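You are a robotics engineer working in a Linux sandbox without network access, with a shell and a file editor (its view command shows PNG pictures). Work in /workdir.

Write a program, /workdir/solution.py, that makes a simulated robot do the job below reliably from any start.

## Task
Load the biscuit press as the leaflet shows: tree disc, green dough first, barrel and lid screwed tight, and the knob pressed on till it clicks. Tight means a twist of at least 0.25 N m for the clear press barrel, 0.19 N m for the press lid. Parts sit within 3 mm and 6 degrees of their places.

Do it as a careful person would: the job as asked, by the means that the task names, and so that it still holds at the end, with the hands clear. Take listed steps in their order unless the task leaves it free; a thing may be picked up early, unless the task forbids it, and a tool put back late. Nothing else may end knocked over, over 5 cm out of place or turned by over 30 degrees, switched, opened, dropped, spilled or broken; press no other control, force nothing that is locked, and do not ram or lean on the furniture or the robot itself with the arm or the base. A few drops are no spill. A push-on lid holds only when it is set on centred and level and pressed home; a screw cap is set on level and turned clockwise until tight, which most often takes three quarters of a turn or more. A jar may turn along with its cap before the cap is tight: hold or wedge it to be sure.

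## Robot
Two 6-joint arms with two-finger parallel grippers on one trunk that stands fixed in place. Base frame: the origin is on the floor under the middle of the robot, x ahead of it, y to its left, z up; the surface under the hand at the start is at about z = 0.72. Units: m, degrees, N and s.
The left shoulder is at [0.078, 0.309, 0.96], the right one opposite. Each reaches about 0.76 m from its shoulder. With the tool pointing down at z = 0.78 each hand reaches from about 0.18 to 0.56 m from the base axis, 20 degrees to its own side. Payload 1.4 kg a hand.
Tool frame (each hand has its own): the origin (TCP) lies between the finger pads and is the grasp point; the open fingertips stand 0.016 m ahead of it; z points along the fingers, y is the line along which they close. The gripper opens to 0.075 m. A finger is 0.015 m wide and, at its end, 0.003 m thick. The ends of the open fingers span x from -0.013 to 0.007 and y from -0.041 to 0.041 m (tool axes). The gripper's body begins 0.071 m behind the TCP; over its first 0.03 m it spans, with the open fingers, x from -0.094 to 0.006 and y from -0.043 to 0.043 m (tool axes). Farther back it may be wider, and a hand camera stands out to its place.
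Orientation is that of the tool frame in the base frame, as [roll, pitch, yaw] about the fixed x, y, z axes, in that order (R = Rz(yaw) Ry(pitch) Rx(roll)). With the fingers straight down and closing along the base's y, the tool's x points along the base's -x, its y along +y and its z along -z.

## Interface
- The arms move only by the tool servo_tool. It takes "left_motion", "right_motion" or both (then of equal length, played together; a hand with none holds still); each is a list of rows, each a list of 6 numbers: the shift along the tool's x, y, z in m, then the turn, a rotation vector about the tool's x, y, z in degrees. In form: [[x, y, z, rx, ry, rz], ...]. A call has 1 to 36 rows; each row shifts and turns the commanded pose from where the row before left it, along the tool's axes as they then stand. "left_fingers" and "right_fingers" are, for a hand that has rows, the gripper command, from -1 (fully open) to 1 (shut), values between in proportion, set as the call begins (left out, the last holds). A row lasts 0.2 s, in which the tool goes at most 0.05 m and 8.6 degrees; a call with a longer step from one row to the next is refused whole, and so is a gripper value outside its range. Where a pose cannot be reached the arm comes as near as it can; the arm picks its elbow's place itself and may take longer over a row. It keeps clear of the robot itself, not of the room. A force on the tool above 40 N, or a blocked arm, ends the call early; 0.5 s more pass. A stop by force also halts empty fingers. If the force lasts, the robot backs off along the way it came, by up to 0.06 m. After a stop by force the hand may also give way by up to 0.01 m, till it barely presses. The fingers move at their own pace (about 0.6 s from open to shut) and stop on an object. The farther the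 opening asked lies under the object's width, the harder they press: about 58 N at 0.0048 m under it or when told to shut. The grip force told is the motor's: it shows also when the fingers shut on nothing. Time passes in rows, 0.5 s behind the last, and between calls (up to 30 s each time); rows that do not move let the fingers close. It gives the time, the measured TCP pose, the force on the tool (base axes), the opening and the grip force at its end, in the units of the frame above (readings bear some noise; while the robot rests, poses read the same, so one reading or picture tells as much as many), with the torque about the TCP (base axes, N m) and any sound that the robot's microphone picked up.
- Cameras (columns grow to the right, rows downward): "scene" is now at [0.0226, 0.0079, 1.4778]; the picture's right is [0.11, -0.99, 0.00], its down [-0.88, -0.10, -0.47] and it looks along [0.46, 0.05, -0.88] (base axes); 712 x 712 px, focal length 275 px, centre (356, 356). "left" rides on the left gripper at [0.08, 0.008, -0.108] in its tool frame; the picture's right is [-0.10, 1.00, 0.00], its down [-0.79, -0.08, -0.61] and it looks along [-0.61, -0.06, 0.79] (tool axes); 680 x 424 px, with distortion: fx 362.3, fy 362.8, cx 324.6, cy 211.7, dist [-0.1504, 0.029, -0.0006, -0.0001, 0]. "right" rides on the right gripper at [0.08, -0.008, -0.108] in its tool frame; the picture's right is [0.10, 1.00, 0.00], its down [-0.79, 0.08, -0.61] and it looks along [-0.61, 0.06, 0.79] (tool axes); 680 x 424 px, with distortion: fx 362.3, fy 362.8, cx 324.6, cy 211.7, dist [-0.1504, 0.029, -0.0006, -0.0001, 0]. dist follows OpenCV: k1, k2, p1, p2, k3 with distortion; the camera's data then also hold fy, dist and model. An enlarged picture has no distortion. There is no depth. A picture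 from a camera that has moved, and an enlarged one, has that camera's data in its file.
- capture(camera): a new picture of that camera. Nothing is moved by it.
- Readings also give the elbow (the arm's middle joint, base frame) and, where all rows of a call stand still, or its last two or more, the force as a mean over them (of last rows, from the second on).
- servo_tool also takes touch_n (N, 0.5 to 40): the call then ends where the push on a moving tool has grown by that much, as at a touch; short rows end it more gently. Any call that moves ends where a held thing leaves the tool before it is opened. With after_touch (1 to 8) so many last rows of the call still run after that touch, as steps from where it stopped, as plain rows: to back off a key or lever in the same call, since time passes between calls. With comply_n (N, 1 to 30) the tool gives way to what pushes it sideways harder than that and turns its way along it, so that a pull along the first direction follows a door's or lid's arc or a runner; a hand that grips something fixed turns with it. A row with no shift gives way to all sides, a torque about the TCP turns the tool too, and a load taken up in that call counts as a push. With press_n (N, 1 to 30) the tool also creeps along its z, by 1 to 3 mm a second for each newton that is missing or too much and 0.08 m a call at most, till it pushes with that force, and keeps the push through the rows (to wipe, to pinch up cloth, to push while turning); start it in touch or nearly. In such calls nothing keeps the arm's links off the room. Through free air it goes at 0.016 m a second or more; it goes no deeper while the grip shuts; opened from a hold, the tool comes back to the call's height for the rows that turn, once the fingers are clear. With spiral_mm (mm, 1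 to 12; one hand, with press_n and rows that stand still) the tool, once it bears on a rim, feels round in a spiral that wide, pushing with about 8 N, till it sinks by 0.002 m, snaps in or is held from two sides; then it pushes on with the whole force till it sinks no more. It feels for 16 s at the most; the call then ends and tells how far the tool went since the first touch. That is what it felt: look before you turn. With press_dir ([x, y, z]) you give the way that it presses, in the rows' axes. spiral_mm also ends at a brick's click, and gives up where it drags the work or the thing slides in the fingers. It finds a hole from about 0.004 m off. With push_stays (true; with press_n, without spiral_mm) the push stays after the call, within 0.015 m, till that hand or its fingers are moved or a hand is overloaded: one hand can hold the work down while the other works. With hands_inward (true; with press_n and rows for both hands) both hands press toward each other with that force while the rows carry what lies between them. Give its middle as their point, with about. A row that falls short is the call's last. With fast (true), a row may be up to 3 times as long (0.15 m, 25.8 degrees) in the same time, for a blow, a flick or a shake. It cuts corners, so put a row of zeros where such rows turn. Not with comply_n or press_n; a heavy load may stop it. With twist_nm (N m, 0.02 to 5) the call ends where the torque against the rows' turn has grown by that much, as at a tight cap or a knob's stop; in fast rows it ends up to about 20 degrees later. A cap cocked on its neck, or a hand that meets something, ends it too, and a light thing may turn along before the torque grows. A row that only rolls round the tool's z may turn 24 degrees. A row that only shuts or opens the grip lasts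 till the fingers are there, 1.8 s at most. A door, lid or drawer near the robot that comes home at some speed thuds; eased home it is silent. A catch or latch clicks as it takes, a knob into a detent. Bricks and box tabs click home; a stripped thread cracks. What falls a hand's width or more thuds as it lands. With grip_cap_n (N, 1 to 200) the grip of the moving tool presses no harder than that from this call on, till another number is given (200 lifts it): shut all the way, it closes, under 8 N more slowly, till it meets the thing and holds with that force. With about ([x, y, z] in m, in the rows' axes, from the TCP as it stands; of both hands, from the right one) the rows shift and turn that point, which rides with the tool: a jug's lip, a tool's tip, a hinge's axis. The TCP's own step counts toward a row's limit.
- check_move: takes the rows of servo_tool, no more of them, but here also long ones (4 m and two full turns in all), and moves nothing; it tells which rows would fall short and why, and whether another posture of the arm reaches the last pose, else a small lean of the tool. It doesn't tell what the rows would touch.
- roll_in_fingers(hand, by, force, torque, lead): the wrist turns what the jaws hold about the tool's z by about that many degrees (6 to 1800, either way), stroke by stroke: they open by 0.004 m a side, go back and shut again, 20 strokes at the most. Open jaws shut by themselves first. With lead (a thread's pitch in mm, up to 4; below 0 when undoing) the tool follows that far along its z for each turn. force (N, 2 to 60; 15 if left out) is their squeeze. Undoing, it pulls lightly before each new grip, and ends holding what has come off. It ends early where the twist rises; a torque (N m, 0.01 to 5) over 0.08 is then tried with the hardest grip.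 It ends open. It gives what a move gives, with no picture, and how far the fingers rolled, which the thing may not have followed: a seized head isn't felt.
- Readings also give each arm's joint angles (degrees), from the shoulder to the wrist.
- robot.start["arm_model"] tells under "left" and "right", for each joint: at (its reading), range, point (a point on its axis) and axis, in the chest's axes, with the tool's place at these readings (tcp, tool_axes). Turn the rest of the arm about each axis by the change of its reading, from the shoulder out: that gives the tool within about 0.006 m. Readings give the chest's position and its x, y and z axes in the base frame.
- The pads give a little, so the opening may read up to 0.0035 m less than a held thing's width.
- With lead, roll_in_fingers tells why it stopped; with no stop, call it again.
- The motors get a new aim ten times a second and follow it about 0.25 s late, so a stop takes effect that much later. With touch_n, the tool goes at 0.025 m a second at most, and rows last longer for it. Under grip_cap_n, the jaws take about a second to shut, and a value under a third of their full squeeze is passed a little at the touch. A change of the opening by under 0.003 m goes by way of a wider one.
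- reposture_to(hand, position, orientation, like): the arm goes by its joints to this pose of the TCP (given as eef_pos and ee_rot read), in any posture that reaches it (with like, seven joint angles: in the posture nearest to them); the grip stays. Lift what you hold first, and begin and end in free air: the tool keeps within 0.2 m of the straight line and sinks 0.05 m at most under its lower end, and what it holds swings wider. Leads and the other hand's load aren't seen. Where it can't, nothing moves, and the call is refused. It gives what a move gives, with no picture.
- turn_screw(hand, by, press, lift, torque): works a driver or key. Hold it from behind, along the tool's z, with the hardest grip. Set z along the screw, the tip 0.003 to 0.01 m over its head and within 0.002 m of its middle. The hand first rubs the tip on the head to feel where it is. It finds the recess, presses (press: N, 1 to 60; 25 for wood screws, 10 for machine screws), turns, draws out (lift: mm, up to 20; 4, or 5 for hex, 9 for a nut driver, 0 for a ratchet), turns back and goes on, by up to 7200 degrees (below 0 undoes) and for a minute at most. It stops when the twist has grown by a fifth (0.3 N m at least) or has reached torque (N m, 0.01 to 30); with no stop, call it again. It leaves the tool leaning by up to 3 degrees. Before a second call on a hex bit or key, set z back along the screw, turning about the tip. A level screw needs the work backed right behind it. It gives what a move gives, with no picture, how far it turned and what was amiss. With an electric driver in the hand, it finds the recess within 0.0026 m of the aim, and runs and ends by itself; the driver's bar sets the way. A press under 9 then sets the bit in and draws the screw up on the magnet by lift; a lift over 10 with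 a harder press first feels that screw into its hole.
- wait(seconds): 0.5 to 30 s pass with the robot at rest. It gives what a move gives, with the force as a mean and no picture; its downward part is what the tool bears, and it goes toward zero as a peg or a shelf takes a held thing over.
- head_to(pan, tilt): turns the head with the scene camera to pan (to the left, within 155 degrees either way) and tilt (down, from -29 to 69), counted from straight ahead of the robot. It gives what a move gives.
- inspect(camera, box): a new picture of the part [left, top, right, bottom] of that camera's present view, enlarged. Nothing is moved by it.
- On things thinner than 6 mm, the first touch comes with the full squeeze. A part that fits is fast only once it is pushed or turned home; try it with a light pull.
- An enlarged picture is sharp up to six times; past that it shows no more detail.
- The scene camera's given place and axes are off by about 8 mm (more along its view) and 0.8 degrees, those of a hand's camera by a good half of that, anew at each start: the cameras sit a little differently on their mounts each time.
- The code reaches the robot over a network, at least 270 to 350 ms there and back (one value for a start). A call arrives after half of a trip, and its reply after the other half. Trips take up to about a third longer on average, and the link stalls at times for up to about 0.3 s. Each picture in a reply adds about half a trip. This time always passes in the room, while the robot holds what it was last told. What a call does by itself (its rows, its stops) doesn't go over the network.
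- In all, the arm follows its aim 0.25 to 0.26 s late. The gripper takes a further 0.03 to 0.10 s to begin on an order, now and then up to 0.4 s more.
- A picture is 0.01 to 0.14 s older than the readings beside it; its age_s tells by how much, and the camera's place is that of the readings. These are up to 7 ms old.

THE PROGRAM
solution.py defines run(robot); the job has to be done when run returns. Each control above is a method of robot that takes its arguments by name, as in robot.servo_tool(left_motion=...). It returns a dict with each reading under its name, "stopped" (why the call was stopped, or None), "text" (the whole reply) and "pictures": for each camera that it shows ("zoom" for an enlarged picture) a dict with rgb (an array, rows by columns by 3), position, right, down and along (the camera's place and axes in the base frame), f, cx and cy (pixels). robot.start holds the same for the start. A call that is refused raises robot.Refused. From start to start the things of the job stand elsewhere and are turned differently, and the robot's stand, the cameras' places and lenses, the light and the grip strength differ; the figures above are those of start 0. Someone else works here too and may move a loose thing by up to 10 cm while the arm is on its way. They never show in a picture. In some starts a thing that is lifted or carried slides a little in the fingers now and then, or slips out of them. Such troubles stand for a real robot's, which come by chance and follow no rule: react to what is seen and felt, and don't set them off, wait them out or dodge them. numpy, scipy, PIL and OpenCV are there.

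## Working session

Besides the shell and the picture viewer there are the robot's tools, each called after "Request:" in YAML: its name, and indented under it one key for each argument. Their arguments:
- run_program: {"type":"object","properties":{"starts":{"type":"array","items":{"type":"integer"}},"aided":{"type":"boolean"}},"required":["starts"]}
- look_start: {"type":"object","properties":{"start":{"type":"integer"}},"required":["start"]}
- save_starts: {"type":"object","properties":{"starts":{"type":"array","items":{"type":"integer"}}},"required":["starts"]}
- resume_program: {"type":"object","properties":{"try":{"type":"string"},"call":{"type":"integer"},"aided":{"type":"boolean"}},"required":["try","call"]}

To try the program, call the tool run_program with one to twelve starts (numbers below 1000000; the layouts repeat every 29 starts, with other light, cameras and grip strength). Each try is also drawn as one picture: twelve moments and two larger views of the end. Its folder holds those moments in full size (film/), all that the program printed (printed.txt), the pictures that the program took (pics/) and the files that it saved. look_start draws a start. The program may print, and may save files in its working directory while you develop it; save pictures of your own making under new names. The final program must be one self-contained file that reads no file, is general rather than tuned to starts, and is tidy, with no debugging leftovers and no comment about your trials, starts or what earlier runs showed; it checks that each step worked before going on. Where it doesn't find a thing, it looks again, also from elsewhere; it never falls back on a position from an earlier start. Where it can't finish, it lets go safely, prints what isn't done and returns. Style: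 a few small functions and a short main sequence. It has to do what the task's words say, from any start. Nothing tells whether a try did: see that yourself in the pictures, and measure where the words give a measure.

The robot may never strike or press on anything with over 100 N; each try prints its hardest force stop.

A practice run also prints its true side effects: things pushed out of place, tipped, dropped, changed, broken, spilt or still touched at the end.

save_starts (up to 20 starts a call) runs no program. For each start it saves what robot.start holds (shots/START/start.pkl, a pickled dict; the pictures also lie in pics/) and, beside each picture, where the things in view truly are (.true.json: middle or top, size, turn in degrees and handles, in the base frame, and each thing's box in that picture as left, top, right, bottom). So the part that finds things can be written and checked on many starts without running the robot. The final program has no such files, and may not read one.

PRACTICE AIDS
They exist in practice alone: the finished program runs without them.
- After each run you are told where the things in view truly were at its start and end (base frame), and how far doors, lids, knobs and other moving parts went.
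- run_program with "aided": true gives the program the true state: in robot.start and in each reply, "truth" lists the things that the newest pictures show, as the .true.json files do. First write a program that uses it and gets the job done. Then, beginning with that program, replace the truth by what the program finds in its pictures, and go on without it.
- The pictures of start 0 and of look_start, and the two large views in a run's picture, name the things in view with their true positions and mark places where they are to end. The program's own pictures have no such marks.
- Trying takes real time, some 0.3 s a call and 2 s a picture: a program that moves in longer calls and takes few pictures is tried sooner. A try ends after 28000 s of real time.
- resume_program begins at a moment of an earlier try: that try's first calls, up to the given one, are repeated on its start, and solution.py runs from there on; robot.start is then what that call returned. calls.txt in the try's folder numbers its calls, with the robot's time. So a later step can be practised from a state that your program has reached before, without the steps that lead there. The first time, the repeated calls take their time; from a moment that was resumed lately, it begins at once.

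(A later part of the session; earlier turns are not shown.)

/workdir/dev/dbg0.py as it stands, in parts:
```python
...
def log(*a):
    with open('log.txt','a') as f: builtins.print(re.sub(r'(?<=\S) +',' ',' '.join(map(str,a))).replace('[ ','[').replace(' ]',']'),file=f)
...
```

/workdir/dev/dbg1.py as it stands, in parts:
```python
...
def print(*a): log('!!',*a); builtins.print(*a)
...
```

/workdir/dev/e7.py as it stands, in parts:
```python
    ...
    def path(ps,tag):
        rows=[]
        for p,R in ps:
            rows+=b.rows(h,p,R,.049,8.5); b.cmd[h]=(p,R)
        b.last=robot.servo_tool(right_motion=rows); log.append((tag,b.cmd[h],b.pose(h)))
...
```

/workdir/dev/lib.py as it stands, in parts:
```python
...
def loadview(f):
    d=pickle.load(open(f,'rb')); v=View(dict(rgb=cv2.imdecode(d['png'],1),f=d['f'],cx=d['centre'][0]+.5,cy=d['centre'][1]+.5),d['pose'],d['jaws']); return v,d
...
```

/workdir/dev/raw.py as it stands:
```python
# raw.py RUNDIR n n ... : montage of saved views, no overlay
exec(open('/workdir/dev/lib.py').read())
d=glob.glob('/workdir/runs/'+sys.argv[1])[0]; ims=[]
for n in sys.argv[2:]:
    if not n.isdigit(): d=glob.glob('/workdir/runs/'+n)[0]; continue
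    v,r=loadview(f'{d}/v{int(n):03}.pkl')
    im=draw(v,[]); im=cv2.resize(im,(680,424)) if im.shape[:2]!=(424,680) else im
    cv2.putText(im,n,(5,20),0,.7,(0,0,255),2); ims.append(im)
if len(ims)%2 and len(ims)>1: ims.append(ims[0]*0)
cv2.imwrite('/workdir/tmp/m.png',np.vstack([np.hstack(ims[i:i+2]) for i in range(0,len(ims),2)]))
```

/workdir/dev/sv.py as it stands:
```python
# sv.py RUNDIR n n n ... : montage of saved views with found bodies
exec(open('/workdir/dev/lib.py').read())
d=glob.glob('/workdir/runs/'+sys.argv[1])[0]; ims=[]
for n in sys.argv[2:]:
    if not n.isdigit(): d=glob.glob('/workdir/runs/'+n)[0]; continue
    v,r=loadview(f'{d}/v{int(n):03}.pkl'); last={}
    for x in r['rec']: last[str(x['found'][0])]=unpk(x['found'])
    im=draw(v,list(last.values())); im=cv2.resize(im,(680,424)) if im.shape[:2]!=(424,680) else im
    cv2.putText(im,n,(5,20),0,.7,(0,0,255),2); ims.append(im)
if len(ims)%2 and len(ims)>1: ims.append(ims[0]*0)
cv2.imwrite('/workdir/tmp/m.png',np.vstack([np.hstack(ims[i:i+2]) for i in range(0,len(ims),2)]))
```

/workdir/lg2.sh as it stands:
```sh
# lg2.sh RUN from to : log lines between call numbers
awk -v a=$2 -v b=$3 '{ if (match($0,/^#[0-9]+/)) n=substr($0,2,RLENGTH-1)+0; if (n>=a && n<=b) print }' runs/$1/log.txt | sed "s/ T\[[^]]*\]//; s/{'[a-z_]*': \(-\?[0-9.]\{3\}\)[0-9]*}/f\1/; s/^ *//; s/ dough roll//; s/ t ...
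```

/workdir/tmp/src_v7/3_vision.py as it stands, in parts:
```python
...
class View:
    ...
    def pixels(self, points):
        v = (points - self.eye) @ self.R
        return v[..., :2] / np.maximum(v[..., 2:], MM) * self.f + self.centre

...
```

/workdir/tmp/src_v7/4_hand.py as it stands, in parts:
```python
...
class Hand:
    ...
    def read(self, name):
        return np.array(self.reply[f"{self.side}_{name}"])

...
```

```bash
cd /workdir && ls runs/057_start149 | head -30; ls runs/057_start149/*.pkl | wc -l; sh lg2.sh 057_start149 0 25 220; echo ...; sh lg2.sh 057_start149 430 500 200
```

```text
calls.txt
film
film.png
log.txt
pics
printed.txt
replies.pkl
solution.py
v012.pkl
v019.pkl
v023.pkl
v031.pkl
v042.pkl
v046.pkl
v051.pkl
v059.pkl
v062.pkl
v069.pkl
v076.pkl
v078.pkl
v083.pkl
v085.pkl
v088.pkl
v092.pkl
v1002.pkl
v1011.pkl
v1016.pkl
v1017.pkl
v1025.pkl
v1028.pkl
197
#3 every row is in reach
#4 l [310.6 510.5 968.2] F[2 1 0] w75.0 g0 f-1.0 
#6 every row is in reach
#7 r [306.3 -507.1 962.7] F[0 1 -1] w75.0 g0 f-1.0 
#8 r [311.4 -510.8 970.4] F[0 0 -1] w75.0 g0 
survey@12 foot144 tree120 barrel144 green134 cream155 plunger152 knob137 star150 heart133
GRIP l 35 s43
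GRIP r 15 s53
== fetch press foot
#16 r [436.8 -165.6 1010.6] F[1 0 0] w75.0 g0 f-1.0 
#18 r [437.6 -163. 871.2] F[0 0 1] w75.0 g0 
see@19 foot [479.4 -137.2 721.3] a[1.2 0.1] m0.91 d [0.7 8.2 1.3]
see@19 foot [479.4 -137.2 721.3] a[1.2 0.1] m0.91 d [0. -0. -0.]
drift [0. 0. 0.] -> [0.6 1.9 0.8] offs [0. 0. 0. 0.3 1. -0.3]
GRIP r 15 s53
#22 r [476.5 -145.1 787.5] F[-3 -1 0] w75.0 g0 
see@23 foot [479.9 -145.4 720.7] a[0.3 -0.] m0.94 d [0.6 -1.9 -0.1]
#25 r [477.4 -142.7 750.5] F[-2 -1 2] w75.0 g0 
...
#431 r [370.7 105.9 905.6] F[0 0 -1] w10.6 g55 |plunger [370, 108, 886] y168.0 t0
#432 r [371.1 106.4 905.6] F[-2 -1 0] w10.6 g55 
see@433 plunger [373.7 105.1 841.] a[0.5 -0.1] m0.88 d [0. -0. -0.]
see@433 press [373.3 106. 721.9] a[0.5 -0.] m0.76 d [0.1 -0.7 -0.2]
OFF [0.5 0.2 119.1] tilt 0.1
#435 r [369. 106.6 889.] F[-2 -3 0] w10.6 g55 |tree [371, 109, 736] y178.0 t0 |plunger [370, 108, 870] y168.0 t1
#436 inspect |plunger [369, 108, 870] y168.0 t1
see@436 plunger [371.7 105.6 824.3] a[0.5 0.1] m0.88 d [0. 0.1 -0.]
see@436 press [372.3 106.3 721.9] a[0.4 -0.1] m0.79 d [-1. 0.3 -0.]
OFF [-0.4 -0.1 102.4] tilt 0.2
#438 r [370.4 105.9 871.8] F[2 1 1] w10.6 g55 |tree [371, 109, 735] y178.0 t0 |plunger [370, 108, 853] y168.0 t1
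#439 r [369.5 106.9 872.2] F[2 3 0] w10.6 g55 
#440 r [369.9 106.2 872.3] F[0 1 0] w75.0 g0 f-1.0 |plunger [370, 108, 852] y168.0 t0
see@441 press [372.4 105.9 722.] a[0.3 -0.] m0.81 d [0.1 -0.4 0.1]
SEAT [0.1 -0.7 85.3] tilt 0.0 0.86
#443 r [320.2 -508.9 1007.8] F[0 0 0] w75.0 g0 f-1.0 
#445 r [314.1 -508. 969.8] F[2 0 1] w75.0 g0 
view1@451
view2@454
#456 l [313.8 198.2 979.9] F[2 0 0] w74.6 g0 
#459 l [311.5 515.1 974.] F[-1 -1 0] w74.6 g0 f-1.0 
view3@459
#461 l [457.7 351.8 984.] F[-3 0 -1] w74.6 g0 
#464 l [316.2 517.3 968.9] F[-1 0 -1] w74.6 g0 f-1.0 
view4@464
#466 r [301.8 -195. 977.5] F[2 1 1] w75.0 g0 
#469 r [311. -507.6 970.3] F[0 0 1] w75.0 g0 f-1.0 
view5@469
#471 r [424.2 -343.1 1011.3] F[-4 0 -2] w75.0 g0 
#473 r [454. -346.3 978.4] F[-5 1 -2] w75.0 g0 
#476 r [318. -510.5 1008.7] F[1 -1 0] w75.0 g0 f-1.0 
#478 r [315.5 -508. 970.3] F[1 -1 0] w75.0 g0 
view6@478
survey@478 knob136 star150 heart132 foot148
#480 l [370.9 105.4 950.9] F[-1 1 -1] w74.6 g0 
#482 l [372.2 107.1 918.] F[0 0 1] w74.6 g0 
see@483 foot [364.1 106.5 722.] a[-0.2 0.] m0.69 d [-0.7 -1.7 0.2]
see@483 press [364.2 106.6 721.8] a[-0.1 -0.] m0.67 d [0.1 0.1 -0.2]
drift [-1.9 -1.5 1.8] -> [-2.5 -2.9 1.7] offs [0. 0. 0. 1.9 -0.2 2.]
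see@484 press [364.3 106.6 722.1] a[-0.1 -0.] m0.79 d [0.1 -0.2 0.4]
see@484 lid [359.5 99.5 811.6] a[2.9 0.4] m0.34 d [-4.7 -7.2 -17.9]
!! the press lid is not seen in its place
#486 l [316.6 518.7 967.8] F[1 1 0] w74.6 g0 f-1.0 
view1@492
view2@495
#497 l [312. 199.7 979.4] F[0 0 -1] w74.6 g0 
#500 l [310.7 511.9 971.7] F[0 0 0] w74.6 g0 f-1.0 
view3@500
```

```bash
cd /workdir && python3 dev/raw.py 057_start149 12 451 454 469 478; ls runs/057_start149/film | head -20
```

```text
00_0s.png
01_58s.png
02_110s.png
03_179s.png
04_286s.png
05_449s.png
06_620s.png
07_808s.png
08_1001s.png
09_1241s.png
10_1528s.png
11_1875s.png
```

View /workdir/tmp/m.png

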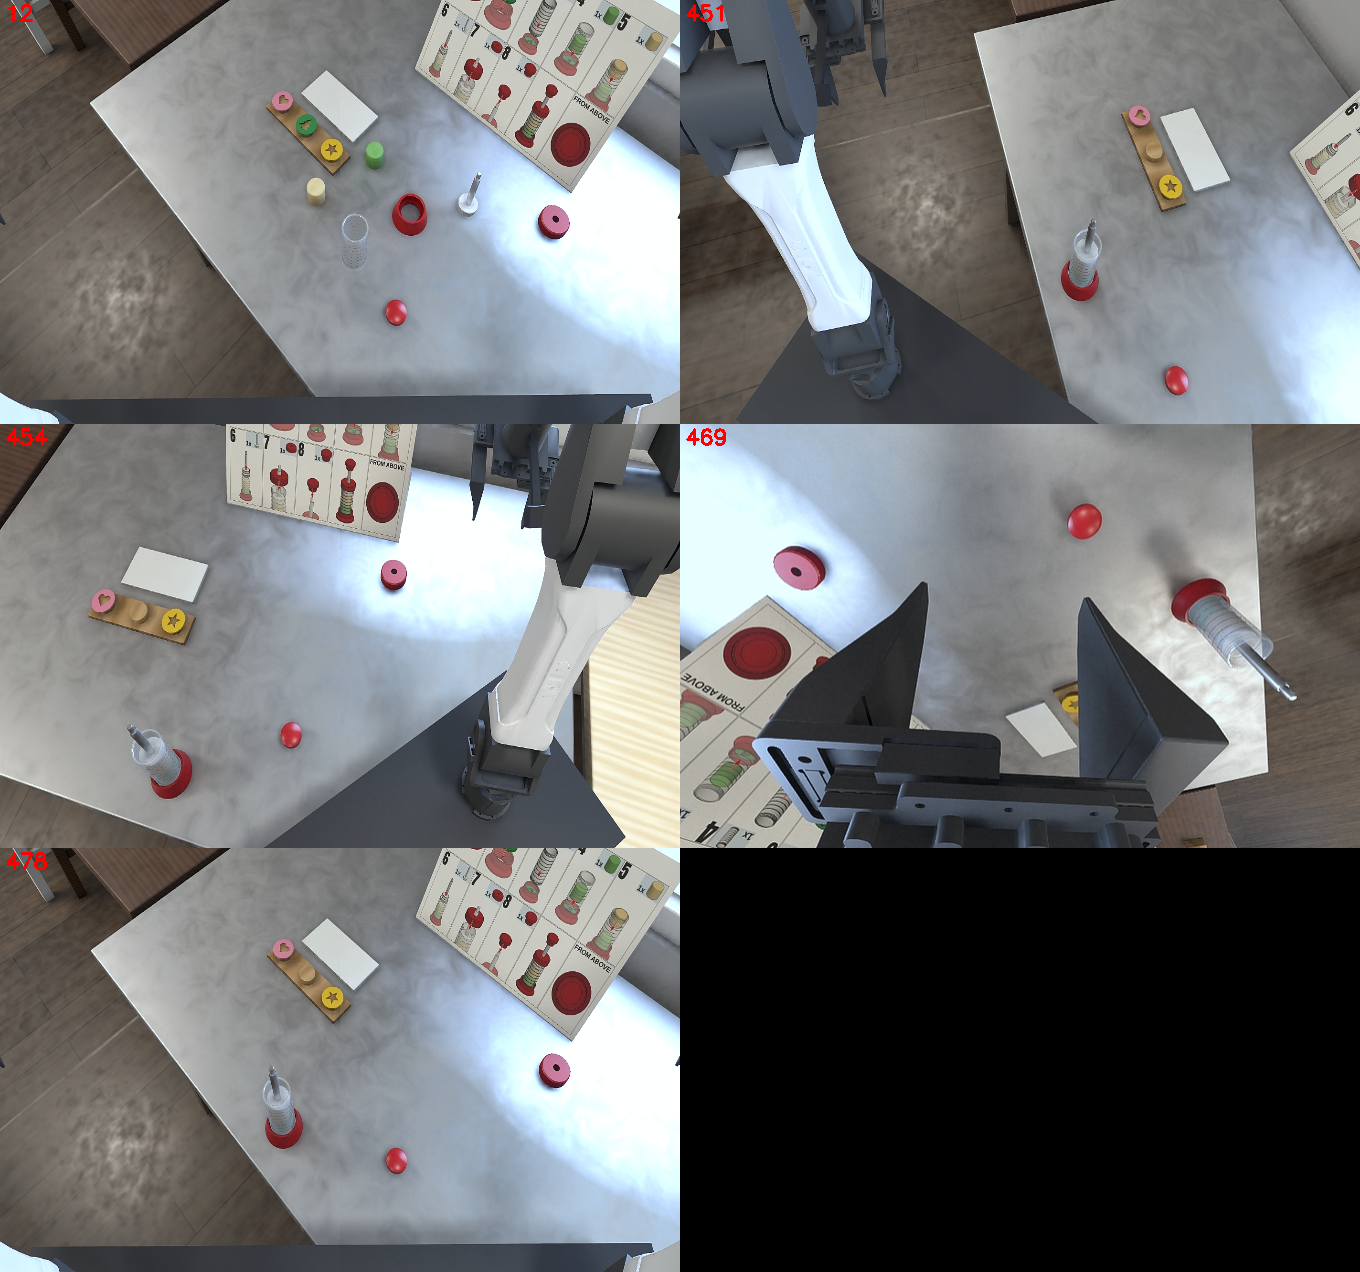

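```bash
cd /workdir && cat dev/lib.py | head -60; cat dev/t22.py; cat > dev/t70.py <<'E'
exec(open('/workdir/dev/lib.py').read())
for n in (12,454,469):
    v,r=loadview(f'/workdir/runs/057_start149/v{n:03}.pkl')
    hsv=cv2.cvtColor(cv2.GaussianBlur(v.rgb,(0,0),.8),cv2.COLOR_RGB2HSV)
    uv=v.pixels(np.array([.463,-.432,.735])).astype(int)
    print(n,uv,v.rgb.shape)
    for dy in range(-30,40,6):
        print(dy,[ (int(hsv[uv[1]+dy,uv[0]+dx,0]),round(float(hsv[uv[1]+dy,uv[0]+dx,1]),2),int(hsv[uv[1]+dy,uv[0]+dx,2])) for dx in (-14,0,14)])
E
python3 dev/t70.py
```

```text
import glob,pickle,time,sys,os
exec(''.join(open(f).read()+'\n' for f in sorted(glob.glob('/workdir/src/[0-9]*.py'))))
np.set_printoptions(precision=4,suppress=True,linewidth=170)
NAMES=dict(foot=FOOT,tree=DISC,star=STAR,heart=HEART,barrel=BARREL,green=GREEN_ROLL,cream=CREAM_ROLL,lid=LID,knob=KNOB,plunger=PLUNGER)
def loadpic(tag):
    c,rep,tr=pickle.load(open(tag+'.pkl','rb')); c['rgb']=cv2.imread(tag+'.png')[...,::-1].copy(); return c,rep,tr
def true_body(tr,shape):
    t=[t for t in tr if t['name'].endswith(shape.name)]
    if not t: return None
    return Body(shape,np.array(t[0]['centre'])-UP*shape.height/2)
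def draw(view,bodies,scale=1,img=None):
    im=np.clip(view.rgb,0,255).astype(np.uint8)[...,::-1].copy() if img is None else img
    if scale!=1: im=cv2.resize(im,None,fx=scale,fy=scale,interpolation=cv2.INTER_CUBIC)
    for b in bodies:
        P,N,K=b.contour(view.eye,max(8*view.pitch(b.middle)/scale,MM)); ok=view.shows(P,[o for o in bodies if o is not b])
        for (u,v),k,o in zip((view.pixels(P)+.5)*scale-.5,K,ok):
            if o: cv2.circle(im,(int(u*16),int(v*16)),12,[(255,255,0),(0,255,255),(255,0,0)][k],-1,cv2.LINE_AA,4)
    return im
def unpk(t): return Body(NAMES[t[0]] if isinstance(t[0],str) else Stack([(NAMES[n],z) for n,z in t[0]]),*t[1:])
def loadview(f):
    d=pickle.load(open(f,'rb')); v=View(dict(rgb=cv2.imdecode(d['png'],1),f=d['f'],cx=d['centre'][0]+.5,cy=d['centre'][1]+.5),d['pose'],d['jaws']); return v,d
def mm(v): return np.round(np.array(v)*1e3,1)
def sb(b): return f"{b.shape.name.replace('press ','')} {mm(b.base)} a{turn_of(swing(UP,b.axis))[:2].round(1)} m{b.match:.2f}"
def replies(d):
    o=[]
    with open(d+'/replies.pkl','rb') as f:
        while True:
            try: o.append(pickle.load(f))
            except EOFError: return o
def rp(L,h): return np.array(L[h+'_eef_pos']),Rotation.from_euler('xyz',L[h+'_ee_rot'],degrees=True).as_matrix()
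def pano(d):
    if os.path.exists(d+'/pano.pkl'):
        a,b,tr=pickle.load(open(d+'/pano.pkl','rb')); a['rgb']=cv2.imread(d+'/pano.png')[...,::-1].copy()
    else:
        a,_,_=loadpic(d+'/half_0'); b,_,_=loadpic(d+'/half_1'); tr=pickle.load(open(d+'/truth.pkl','rb')); k=a['f']/b['f']
        im=cv2.warpAffine(b['rgb'],np.array([[k,0,a['cx']-.5-k*(b['cx']-.5)],[0,k,a['cy']-.5-k*(b['cy']-.5)]]),(int(a['cx']+k*(712-b['cx']))-1,712),flags=cv2.INTER_CUBIC,borderMode=cv2.BORDER_REPLICATE)
        im[:,:705]=a['rgb'][:,:705]; a['rgb']=im
    return View(a,camera_pose(a)),tr
PANOS=sorted(glob.glob('/workdir/runs/008_start*')+glob.glob('/workdir/runs/030_start*'))
# first surveys on all panoramas: proofs and errors
exec(open('/workdir/dev/t4.py').read().split("if __name__")[0])
Bench.park=lambda *a:None
for d in PANOS[int(sys.argv[1])::2]:
    k=int(d.split('start')[1])%29; v,tr=pano(d)
    if 'pano' in str(os.listdir(d)): v.rgb[:,712:]*=np.median(v.rgb[:,708:712].mean(1)/v.rgb[:,712:716].mean(1),0)
    b=Bench(FR(k)); b.views=lambda:[v]; t0=time.time(); b.survey(FOOT); t1=time.time(); P=dict(b.parts); b.survey(FOOT); o=''
    E={s:p.middle-true_body(tr,s).middle for s,p in P.items() if true_body(tr,s)}; m=np.median(list(E.values()),0)
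    for n,s in NAMES.items(): o+=f' {n[:3]}'+(f'{P[s].match*100:.0f}'+(f'/{b.parts[s].match*100:.0f}' if b.parts[s].match<P[s].match-.1 else '')+('!!' if s in E and norm(E[s]-m)>.013 else '')+(f't{angle(P[s].axis,UP):.0f}' if P[s].axis[2]<.99 else '') if s in P else '--')
    print(d.split('start')[1],o,round(t1-t0,1),round(time.time()-t1,1))
12 [1156  369] (712, 1424, 3)
-30 [(181, 0.04, 255), (182, 0.03, 255), (194, 0.01, 255)]
-24 [(187, 0.03, 253), (320, 0.28, 181), (223, 0.01, 254)]
-18 [(335, 0.4, 200), (332, 0.38, 196), (329, 0.37, 198)]
-12 [(334, 0.39, 197), (332, 0.37, 198), (330, 0.36, 199)]
-6 [(334, 0.38, 199), (331, 0.34, 193), (330, 0.35, 200)]
0 [(333, 0.39, 198), (331, 0.33, 188), (337, 0.48, 132)]
6 [(335, 0.39, 199), (333, 0.38, 201), (332, 0.37, 203)]
12 [(354, 0.6, 144), (333, 0.38, 202), (331, 0.37, 201)]
18 [(351, 0.76, 92), (336, 0.38, 203), (332, 0.37, 202)]
24 [(349, 0.76, 79), (349, 0.72, 87), (349, 0.7, 124)]
30 [(219, 0.26, 159), (341, 0.69, 64), (315, 0.42, 56)]
36 [(212, 0.27, 252), (215, 0.3, 220), (187, 0.17, 255)]
454 [824 248] (712, 1424, 3)
-30 [(182, 0.07, 255), (187, 0.03, 255), (214, 0.01, 255)]
-24 [(183, 0.06, 255), (190, 0.02, 255), (214, 0.01, 255)]
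-18 [(305, 0.09, 203), (334, 0.38, 196), (296, 0.03, 243)]
-12 [(337, 0.41, 194), (335, 0.38, 199), (331, 0.37, 203)]
-6 [(338, 0.41, 198), (339, 0.41, 153), (335, 0.38, 204)]
0 [(338, 0.41, 199), (257, 0.17, 46), (336, 0.39, 205)]
6 [(339, 0.42, 200), (337, 0.4, 201), (337, 0.4, 206)]
12 [(340, 0.42, 202), (338, 0.41, 203), (337, 0.41, 205)]
18 [(356, 0.68, 119), (342, 0.42, 198), (349, 0.66, 135)]
24 [(352, 0.76, 94), (349, 0.73, 86), (339, 0.57, 67)]
30 [(224, 0.21, 144), (345, 0.56, 73), (217, 0.27, 217)]
36 [(216, 0.26, 236), (219, 0.25, 189), (200, 0.19, 255)]
469 [113 149] (423, 680, 3)
-30 [(181, 0.09, 256), (187, 0.12, 255), (206, 0.21, 255)]
-24 [(186, 0.08, 253), (341, 0.54, 95), (290, 0.22, 101)]
-18 [(330, 0.33, 206), (332, 0.35, 202), (350, 0.68, 96)]
-12 [(325, 0.31, 204), (333, 0.36, 200), (340, 0.4, 197)]
-6 [(325, 0.3, 203), (332, 0.42, 106), (335, 0.38, 199)]
0 [(321, 0.27, 198), (338, 0.53, 106), (334, 0.37, 196)]
6 [(182, 0.09, 255), (330, 0.34, 198), (335, 0.38, 197)]
12 [(181, 0.09, 256), (325, 0.29, 187), (335, 0.39, 193)]
18 [(181, 0.09, 256), (181, 0.09, 256), (183, 0.08, 253)]
24 [(193, 0.16, 256), (181, 0.09, 256), (181, 0.11, 256)]
30 [(213, 0.22, 223), (196, 0.16, 256), (190, 0.14, 256)]
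36 [(41, 0.05, 176), (212, 0.23, 255), (200, 0.17, 256)]
```

```bash
cd /workdir && sh lg2.sh 057_start152 335 420 200; cat dev/dbg1.py | head -90
```

```text
#335 r [611.4 -110.1 780.4] F[0 0 1] w66.7 g0 
see@336 cream [630.4 -103.8 718.7] a[0.4 -0.7] m0.97 d [0.9 -0.3 0.6]
#338 r [613. -111.7 749.6] F[0 -1 0] w66.7 g0 
#339 r [613.3 -112.1 749.7] F[1 1 2] w34.5 g60 f1.0 |cream [612, -106, 737] y169.0 t0
== put_in 
#341 r [393.8 -333.8 895.] F[1 0 0] w34.5 g61 |cream [391, -334, 878] y-173.0 t0
see@342 cream [407.3 -334.9 858.2] a[-0.8 -0.1] m0.87 d [-0.4 -0.9 0.3]
see@342 foot [418.1 -166.6 716.6] a[-0.5 -0.2] m0.73 d [-6.1 -6.6 -1.5]
see@342 press [418.1 -166.6 716.5] a[-0.9 -0.1] m0.65 d [-0. -0. -0.1]
drift [45.8 3.8 -1.9] -> [39.6 -0.4 -1.8] offs [0. -0. -0. -3.5 0.6 3.8]
#344 r [397.6 -168.7 888.6] F[-2 -1 0] w34.5 g60 |cream [396, -164, 875] y-172.0 t0
see@345 cream [411.6 -160.8 856.] a[0.1 -0.1] m0.82 d [0.1 -0.2 0.1]
see@345 press [418.1 -159.7 718.6] a[0.4 0.2] m0.64 d [0.1 4.5 0.4]
OFF [-6.8 -0.1 137.3] tilt 0.4
== pass_rim [114.3 1.6 10.]
#347 r [404.3 -168.8 867.9] F[0 1 0] w34.5 g60 |cream [402, -162, 855] y-172.0 t1
see@348 cream [418.3 -160.8 835.1] a[0.4 0.2] m0.87 d [0.1 0.2 -0.1]
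see@348 press [419.3 -161.9 718.4] a[0.4 0.] m0.64 d [1.2 -2.3 -0.2]
OFF [-1.1 2.1 116.7] tilt 0.2
#349 r [403.3 -171. 867.7] F[-1 0 0] w34.5 g60 |cream [401, -165, 854] y-172.0 t1
#350 r [403.6 -171.7 867.8] F[-1 0 -1] w34.5 g60 
#351 r [404.9 -171.6 868.5] F[-1 0 -1] w34.5 g60 |cream [402, -165, 855] y-172.0 t1
see@352 cream [418.9 -163.7 835.7] a[0.5 0.2] m0.86 d [-0. -0. 0.]
see@352 press [419.2 -161.8 718.8] a[0.5 0.] m0.62 d [-0.1 0.1 0.5]
OFF [-0.4 -0.9 116.9] tilt 0.2
#354 r [404.5 -170. 852.2] F[0 0 0] w34.5 g60 |cream [403, -165, 839] y-172.0 t1
see@355 cream [418.9 -160.8 818.6] a[3.9 -1.2] m0.88 d [0.5 1.2 -0.7]
see@355 press [418.1 -160.4 718.5] a[0.5 0.] m0.65 d [-1.1 1.4 -0.4]
OFF [0.7 0.5 100.2] tilt 3.6
#356 r [404.4 -170.3 852.3] F[-1 0 0] w34.5 g60 
#357 r [404.5 -170.4 852.2] F[0 0 0] w74.6 g0 f-1.0 |cream [403, -161, 788] y-172.0 t0
see@358 press [418.4 -161.2 718.4] a[0.4 0.1] m0.70 d [0.3 -0.8 -0.]
DOUGH 0.0
#360 r [406.1 -167.5 911.] F[-2 -1 -1] w74.6 g0 
#362 r [407.6 -165.7 873.7] F[1 0 2] w74.6 g0 
see@363 foot [417.5 -162.3 718.6] a[0. 0.3] m0.65 d [-0.5 1.5 0.4]
see@363 press [417.5 -162.2 718.5] a[0.2 0.4] m0.54 d [-0. 0.1 -0.1]
drift [39.6 0. -1.8] -> [39.1 1.6 -1.5] offs [0. -0. -0. -3.5 0.6 3.8]
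see@364 press [418.5 -161.9 719.4] a[0.3 0.3] m0.67 d [1. 0.3 0.8]
DOUGH 0.0
!! the cream is not seen in its place
#366 r [310.2 -487.5 960.6] F[1 0 0] w74.6 g0 f-1.0 
#368 r [298.2 -499.4 966.4] F[0 0 -1] w74.6 g0 f-1.0 
view1@374
view2@377
#379 l [302.9 198.9 978.5] F[2 -1 0] w75.0 g0 
#382 l [307.6 506.5 968.7] F[-1 -1 0] w75.0 g0 f-1.0 
view3@382
#384 l [448.5 351.9 982.4] F[-4 -1 -2] w75.0 g0 
#387 l [312.2 510.5 969.3] F[1 0 0] w75.0 g0 f-1.0 
view4@387
#389 r [289.8 -204.5 981.1] F[0 0 0] w74.6 g0 
#392 r [296.5 -498. 970.1] F[-3 2 -1] w74.6 g0 f-1.0 
view5@392
#394 r [427.4 -348.4 981.8] F[-1 0 -1] w74.6 g0 
#397 r [298.3 -501.2 968.2] F[1 0 0] w74.6 g0 f-1.0 
view6@397
survey@397 plunger154 lid145 knob123 star148 heart143 foot153
#399 r [407.5 -167.5 896.6] F[0 0 0] w74.6 g0 
#401 r [405.8 -166. 874.6] F[1 0 0] w74.6 g0 
see@402 foot [417.4 -161. 718.9] a[0.1 0.3] m0.63 d [-0.4 1.4 0.4]
see@402 press [417.4 -160.9 718.7] a[0.3 0.4] m0.55 d [-0. 0.1 -0.1]
drift [39.5 1.4 -1.5] -> [39. 2.9 -1.3] offs [0. -0. -0. -3.5 0.6 3.8]
see@403 press [418.3 -160.7 719.5] a[0.4 0.3] m0.67 d [1. 0.2 0.8]
DOUGH 0.0
!! the cream is not seen in its place
#405 r [308.5 -487.8 959.8] F[0 0 -1] w74.6 g0 f-1.0 
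#407 r [296.7 -501. 964.4] F[-1 0 -2] w74.6 g0 f-1.0 
view1@413
view2@416
#418 l [303.9 200.5 978.4] F[0 0 0] w75.0 g0 

# ---- debugging wrappers
GAP=False
def _wrap(name,show):
    f=globals()[name]
    def g(*a,**k):
        r=f(*a,**k); show(r,*a,**k); return r
    g.__name__=name; globals()[name]=g
def _enter(name,txt=lambda *a,**k:''):
    f=globals()[name]
    def g(*a,**k):
        log('==',name,txt(*a,**k))
        return f(*a,**k)
    g.__name__=name; globals()[name]=g
def print(*a): log('!!',*a); builtins.print(*a)
def pk(b): return ([k for k,v in SH.items() if v is b.shape][0] if not isinstance(b.shape,Stack) else [(pk(Body(s,0))[0],z) for s,z in b.shape.parts],b.base,b.axis,b.match)
def _rec(r,view,guess,others,args):
    log(f'   see@{SPY.n}',sb(r),'d',mm(r.base-guess.base))
    view.rec=getattr(view,'rec',[])+[dict(guess=pk(guess),found=pk(r),others=[pk(o) for o in others],args=args)]
    dump(SPY.n,view,rec=view.rec)
_wrap('seek',lambda r,view,guess,spread,others=():_rec(r,view,guess,others,spread))
def _rel(part,press):
    b=part.seen_from((press.base,swing(UP,press.axis))); return f'{mm(b.base)} tilt {angle(b.axis,UP):.1f}'
_wrap('sight',lambda r,hand,*a:log('   OFF',_rel(hand.load,r)))
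_wrap('check_seat',lambda r,*a:log('   SEAT',_rel(r[1],r[0]),round(r[1].match,2)))
_wrap('dough_in',lambda r,*a:log('   DOUGH',round(r,2)))
_wrap('best_grip',lambda r,*a:log('   GRIP',r.hand.side[0],round(angle(r.held.axis,-UP)),f's{r.score:.0f}'))
_wrap('stroke',lambda r,hand,push:log('   FELT',np.round(np.array(r)*100).astype(int)) if r else 0)
_enter('fetch',lambda b,g,goal,*a:goal[0].shape.name); _enter('tighten'); _enter('set_down')
_enter('put_in'); _enter('pass_rim',lambda h,p,R,*a:mm(a))
_chart=Bench.chart
def chart(self,view):
    _chart(self,view); o=''
    for s,b in self.parts.items():
        n=pk(b)[0]; e=b.middle-SPY.true(s).middle if n in SPY.truth else np.zeros(3)
        o+=f' {n}{b.match*100:.0f}'+(f'!!{mm(e)}' if norm(e)>.04 else '')
    log(f'   survey@{SPY.n}',o); dump(SPY.n,view,rec=[dict(found=pk(b)) for b in self.parts.values()])
Bench.chart=chart
_cmp=Hand.compare
def compare(self,seen,known):
    log('   drift',mm(self.drift),'->',mm(seen.base-known.base),'offs',self.offsets.round(1)); _cmp(self,seen,known)
Hand.compare=compare
_sv=Bench.survey
def survey(self,n):
    import time
    if time.time()-T0>LIMIT: raise Trouble('out of time')
    _sv(self,n)
Bench.survey=survey
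import time; T0=time.time(); LIMIT=3000
_run=run
def run(robot):
    global SPY
    import time; SPY=Spy(robot); t0=time.time(); _run(SPY); log('real',round(time.time()-t0),'cpu',round(time.process_time()))
_wrap('likeliest',lambda r,view,body:log('   LIKE',sb(body),round(proof(view,body),2),'->',sb(r),round(proof(view,r),2)) if r is not body else 0)
_views=Bench.views
def views(self):
    for k,v in enumerate(_views(self)):
        if k: dump(SPY.n,v,rec=[],truth=dict(SPY.truth)); log(f'   view{k}@{SPY.n}')
        yield v
Bench.views=views
```

```bash
cd /workdir && python3 dev/raw.py 057_start152 355 358 364 397
```

```text
(no output)
```

View /workdir/tmp/m.png

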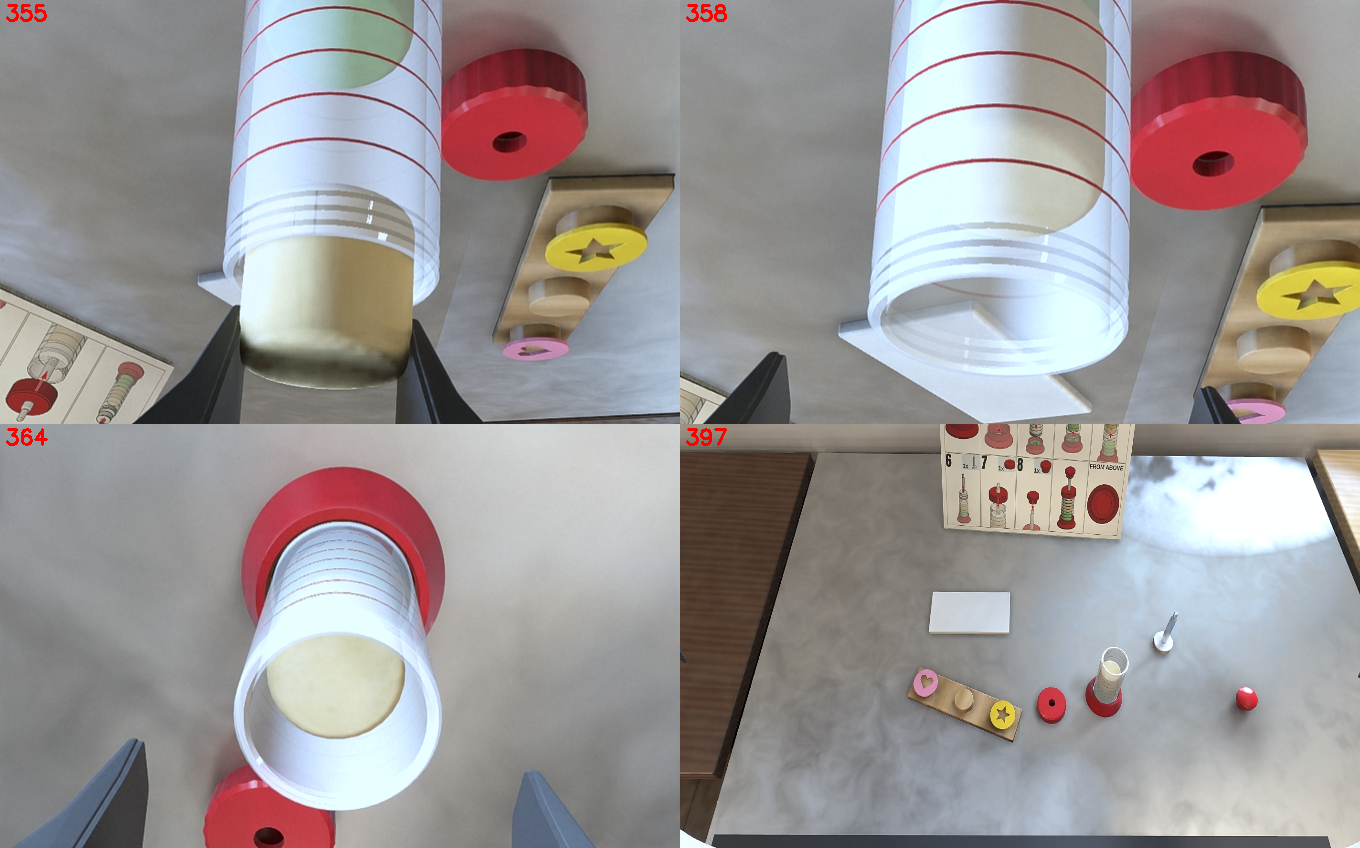

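```bash
cd /workdir && cat > dev/t71.py <<'E'
import glob,re,os
seen={}
for d in sorted(glob.glob('/workdir/runs/0[3-9]*_start*')):
    if not os.path.exists(d+'/log.txt'): continue
    L=[l for l in open(d+'/log.txt') if 'survey@' in l]
    if L: seen[int(d.split('start')[1])]=(os.path.basename(d),L[0].strip())
for k in sorted(seen): print(*seen[k])
E
python3 dev/t71.py | cut -c1-150; grep -h DOUGH runs/0[4-5]*/log.txt | awk '{print $NF}' | sort -n | uniq -c | head -40 | tr '\n' ';'
```

```text
042_start0 survey@11 foot133 tree127 barrel131 green132 cream152 plunger130 lid144 knob133 star151 heart148
041_start1 survey@10 foot140 lid120 knob143 star150 heart140
036_start2 survey@11 foot83 tree96 barrel60 green96 cream82 plunger92 lid94 knob81 star100 heart100
036_start3 survey@11 foot77 tree79 barrel69 green98 cream91 plunger83 lid95 knob87 star100 heart100
034_start4 survey@11 foot83 tree94 barrel65 green93 cream96 plunger90 lid94 knob94 star100 heart100
036_start5 survey@11 foot85 tree91 barrel60 green94 cream86 plunger85 lid94 knob86 star100 heart100
034_start6 survey@11 foot83 tree91 barrel65 green100 cream95 plunger83 lid90 knob79 star100 heart100
042_start7 survey@11 foot147 tree117 barrel173 green115 cream131 plunger121 lid145 knob126 star148 heart146
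036_start8 survey@11 foot83 tree98 barrel75 green94 cream96 plunger89 lid99 knob86 star100 heart98
035_start9 survey@11 foot85 tree100 barrel68 green84 cream79 plunger91 lid94 knob88 star100 heart100
035_start10 survey@11 foot85 tree91 barrel68 green93 cream89 plunger87 lid94 knob94 star100 heart98
036_start11 survey@11 foot81 tree96 barrel72 green95 cream93 plunger85 lid91 knob87 star100 heart100
042_start12 survey@11 foot152 tree135 barrel165 green140 cream154 plunger129 lid144 knob137 star150 heart141
035_start13 survey@11 foot82 tree88 barrel81 green95 cream87 plunger89 lid94 knob90 star100 heart100
035_start14 survey@11 foot86 tree93 barrel77 green98 cream93 plunger93 lid94 knob86 star100 heart100
042_start15 survey@11 foot152 tree129 barrel142 green141 cream138 plunger125 lid144 knob138 star149 heart143
042_start16 survey@11 foot141 tree132 green123 plunger119 lid144 knob138 star149 heart141
042_start17 survey@11 foot141 tree126 barrel160 green131 cream150 plunger121 lid144 knob142 star150 heart147
042_start18 survey@11 foot151 tree127 barrel161 green134 cream141 plunger132 lid145 knob136 star145 heart143
042_start30 survey@11 foot138 tree118 barrel163 green124 cream154 plunger126 lid141 knob136 star149 heart145
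042_start31 survey@9 foot141 tree109 barrel137 green117 cream136 plunger113 lid144 knob139 star148 heart140
042_start32 survey@11 foot134 tree134 barrel150 green135 cream146 plunger123 lid144 knob143 star150 heart140
045_start33 survey@11 foot144 tree117 barrel148 green136 cream159 plunger150 lid143 knob140 star150 heart147
045_start35 survey@11 foot151 tree126 barrel144 green130 cream145 plunger148 lid136 knob137 star149 heart149
045_start36 survey@11 foot146 tree130 barrel167 green127 cream121 plunger155 lid142 knob125 star150 heart147
045_start38 survey@11 foot151 tree129 barrel151 green120 cream120 plunger163 lid141 knob141 star150 heart139
045_start39 survey@11 foot158 tree130 barrel156 green124 cream129 plunger154 lid143 knob143 star151 heart145
045_start41 survey@11 foot144 tree119 barrel165 green140 cream156 plunger158 lid144 knob143 star150 heart140
045_start44 survey@11 foot147 tree124 barrel152 green122 cream152 plunger159 lid143 knob136 star142 heart139
043_start46 survey@11 foot140 tree124 barrel160 green135 cream150 plunger114 lid144 knob141 star150 heart147
046_start58 survey@11 foot133 tree127 barrel151 green111 cream147 plunger165 lid142 knob140 star151 heart148
046_start59 survey@11 foot144 tree133 barrel156 green124 cream147 plunger152 lid140 knob142 star150 heart142
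046_start60 survey@9 foot143 tree112 barrel147 green132 cream135 plunger155 lid144 knob141 star150 heart141
049_start62 survey@11 foot143 barrel123 green127 plunger149 lid142 knob133 star149 heart125
046_start63 survey@11 foot148 tree129 barrel141 green129 cream144 plunger153 lid145 knob142 star150 heart138
046_start64 survey@11 foot151 tree107 barrel150 green128 cream150 plunger130 lid141 knob137 star148 heart147
046_start66 survey@11 foot155 tree127 barrel162 green140 cream152 plunger158 knob141 star150 heart148
046_start67 survey@11 foot153 tree134 barrel146 green126 cream132 plunger154 lid140 knob140 star150 heart142
046_start68 survey@11 foot152 tree125 barrel168 green129 cream145 plunger158 lid143 knob145 star151 heart147
046_start69 survey@11 foot135 tree136 barrel135 green124 cream133 plunger150 lid129 knob136 star150 heart147
046_start71 survey@11 foot143 tree135 barrel170 green125 cream147 plunger158 lid139 knob145 star151 heart149
046_start72 survey@11 foot143 tree134 barrel174 green136 cream140 plunger160 lid145 knob140 star150 heart145
047_start87 survey@11 foot139 tree130 barrel153 green128 cream144 plunger149 knob138 star151 heart146
047_start88 survey@11 foot142 tree137 barrel164 green131 cream146 plunger159 lid141 knob144 star150 heart144
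047_start89 survey@12 foot140 tree119 barrel135 green131 cream145 plunger154 lid145 knob140 star150 heart142
047_start90 survey@11 foot145 tree120 barrel158 green130 cream141 plunger149 lid144 knob143 star149 heart144
047_start91 survey@11 foot149 tree118 barrel149 green132 cream146 plunger161 lid143 knob145 star151 heart141
047_start93 survey@11 foot146 tree124 barrel139 green127 cream146 plunger138 lid135 knob137 star148 heart147
047_start94 survey@11 foot147 tree124 barrel177 green116 cream130 plunger159 lid142 knob128 star148 heart146
047_start95 survey@11 foot152 tree125 barrel151 green133 cream153 plunger161 lid144 knob133 star151 heart147
048_start96 survey@11 foot159 tree136 barrel162 green131 plunger142 lid142 knob139 star150 heart144
048_start97 survey@11 foot161 tree126 barrel158 green128 cream124 plunger150 lid144 knob142 star150 heart143
048_start98 survey@11 foot136 tree145 barrel151 green134 cream134 plunger149 lid133 knob143 star151 heart149
048_start99 survey@11 foot149 tree125 barrel149 green136 cream151 plunger149 lid143 knob137 star150 heart136
048_start100 survey@12 foot136 tree140 barrel173 green126 cream134 plunger160 lid137 knob144 star151 heart148
048_start101 survey@11 foot146 tree142 barrel173 green139 cream139 plunger144 lid145 knob140 star151 heart148
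048_start102 survey@11 foot147 tree126 barrel154 green130 cream147 plunger169 lid144 knob140 star138 heart138
048_start103 survey@11 foot138 tree112 barrel138 green129 cream154 plunger158 lid143 knob139 star149 heart138
049_start118 survey@11 foot142 tree113 barrel130 green130 cream133 plunger150 lid145 knob140 star149 heart142
049_start119 survey@12 foot128 tree121 barrel141 green132 cream139 plunger151 lid143 knob131 star149 heart137
049_start120 survey@11 foot149 tree110 barrel138 green124 cream143 plunger146 lid141 knob136 star150 heart139
049_start121 survey@11 foot149 tree128 barrel142 green128 cream129 plunger157 lid144 knob142 star150 heart143
049_start123 survey@11 foot147 tree123 barrel174 green133 cream137 plunger154 lid142 knob138 star150 heart148
049_start125 survey@11 foot150 tree136 barrel149 green132 cream130 plunger159 lid142 knob141 star151 heart142
055_start128 survey@10 foot139 cream153 plunger159 lid144 knob143 star150 heart141
049_start131 survey@11 foot147 tree122 barrel147 green117 cream141 plunger161 lid144 knob138 star138 heart132
054_start132 survey@12 foot122 barrel146 green133 cream153 plunger150 lid142 knob142 star150 heart142
049_start133 survey@11 foot133 tree124 barrel146 green133 cream144 plunger120 lid144 knob141 star150 heart148
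049_start134 survey@12 foot137 tree120 barrel152 green135 cream125 plunger155 lid143 knob140 star148 heart147
056_start145 survey@12 foot140 tree125 barrel158 green111 cream151 plunger152 lid141 knob136 star149 heart146
056_start146 survey@11 foot148 tree134 barrel157 green117 cream151 plunger150 lid143 knob143 star149 heart141
056_start147 survey@11 foot157 tree132 barrel138 green125 plunger158 star135 heart140
056_start148 survey@11 foot137 tree133 barrel150 green129 cream140 plunger151 lid145 knob143 star150 heart143
057_start149 survey@12 foot144 tree120 barrel144 green134 cream155 plunger152 knob137 star150 heart133
056_start150 survey@11 foot149 tree127 barrel157 green133 cream141 plunger149 lid143 knob143 star150 heart141
056_start151 survey@11 foot148 tree118 barrel152 green130 cream151 plunger153 lid141 knob138 star149 heart149
057_start152 survey@11 foot143 tree124 barrel165 green142 cream133 plunger149 lid145 knob124 star148 heart142
056_start153 survey@12 foot143 tree118 barrel151 green133 cream150 plunger158 lid143 knob136 star150 heart144
057_start154 survey@11 foot148 tree129 barrel138 green122 cream120 plunger155 lid139 knob140 star150 heart139
056_start155 survey@11 foot146 tree135 barrel144 green130 cream124 plunger135 lid144 knob140 star150 heart147
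056_start156 survey@11 foot133 tree137 barrel140 green129 cream128 plunger140 lid130 knob140 star150 heart147
057_start157 survey@11 foot155 tree134 barrel167 green137 cream154 plunger147 lid142 knob136 star150 heart140
057_start158 survey@11 foot143 tree137 barrel169 green122 cream152 plunger152 lid139 knob143 star151 heart147
056_start159 survey@11 foot143 tree133 barrel168 green132 cream136 plunger156 lid145 knob136 star150 heart147
056_start160 survey@11 foot144 tree131 barrel155 green125 cream139 plunger154 lid143 knob132 star146 heart134
057_start161 survey@11 foot139 tree136 barrel136 green131 cream151 plunger146 lid144 knob139 star150 heart140
056_start162 survey@11 foot149 tree122 barrel159 green132 cream152 plunger132 lid144 knob143 star150 heart148
057_start163 survey@11 foot152 tree120 barrel163 green134 cream140 plunger162 lid145 knob141 star149 heart148
057_start180 survey@12 foot139 tree137 barrel138 green132 cream152 plunger143 lid136 knob137 star150 heart149
057_start182 survey@11 foot153 tree126 barrel156 green117 cream142 plunger158 knob143 star150 heart143
057_start184 survey@11 foot149 tree130 barrel163 green134 cream142 plunger162 lid143 knob141 star151 heart147
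057_start185 survey@11 foot135 tree134 barrel142 green125 cream129 plunger151 lid132 knob141 star150 heart147
057_start189 survey@11 foot141 tree123 barrel156 green122 cream138 plunger154 lid144 knob140 star136 heart134
      6 0.0;      1 0.1;      1 0.11;      1 0.22;      1 0.27;      1 0.37;      1 0.38;      2 0.5;      1 0.59;      1 0.6;      1 0.65;      2 0.67;      1 0.69;      2 0.71;      3 0.72;      1 0.73;      1 0.74;      1 0.75;      1 0.78;      2 0.8;      1 0.81;      4 0.83;      2 0.84;      3 0.85;      1 0.87;      1 0.88;      1 0.89;      5 0.9;      3 0.91;      3 0.92;      4 0.93;      2 0.94;      3 0.96;      1 0.98;      2 0.99;     34 1.0;
```

```bash
cd /workdir && python3 dev/sv.py 049_start62 11 046_start66 11 047_start87 11 048_start96 11 056_start147 11 057_start182 11
```

```text
(no output)
```

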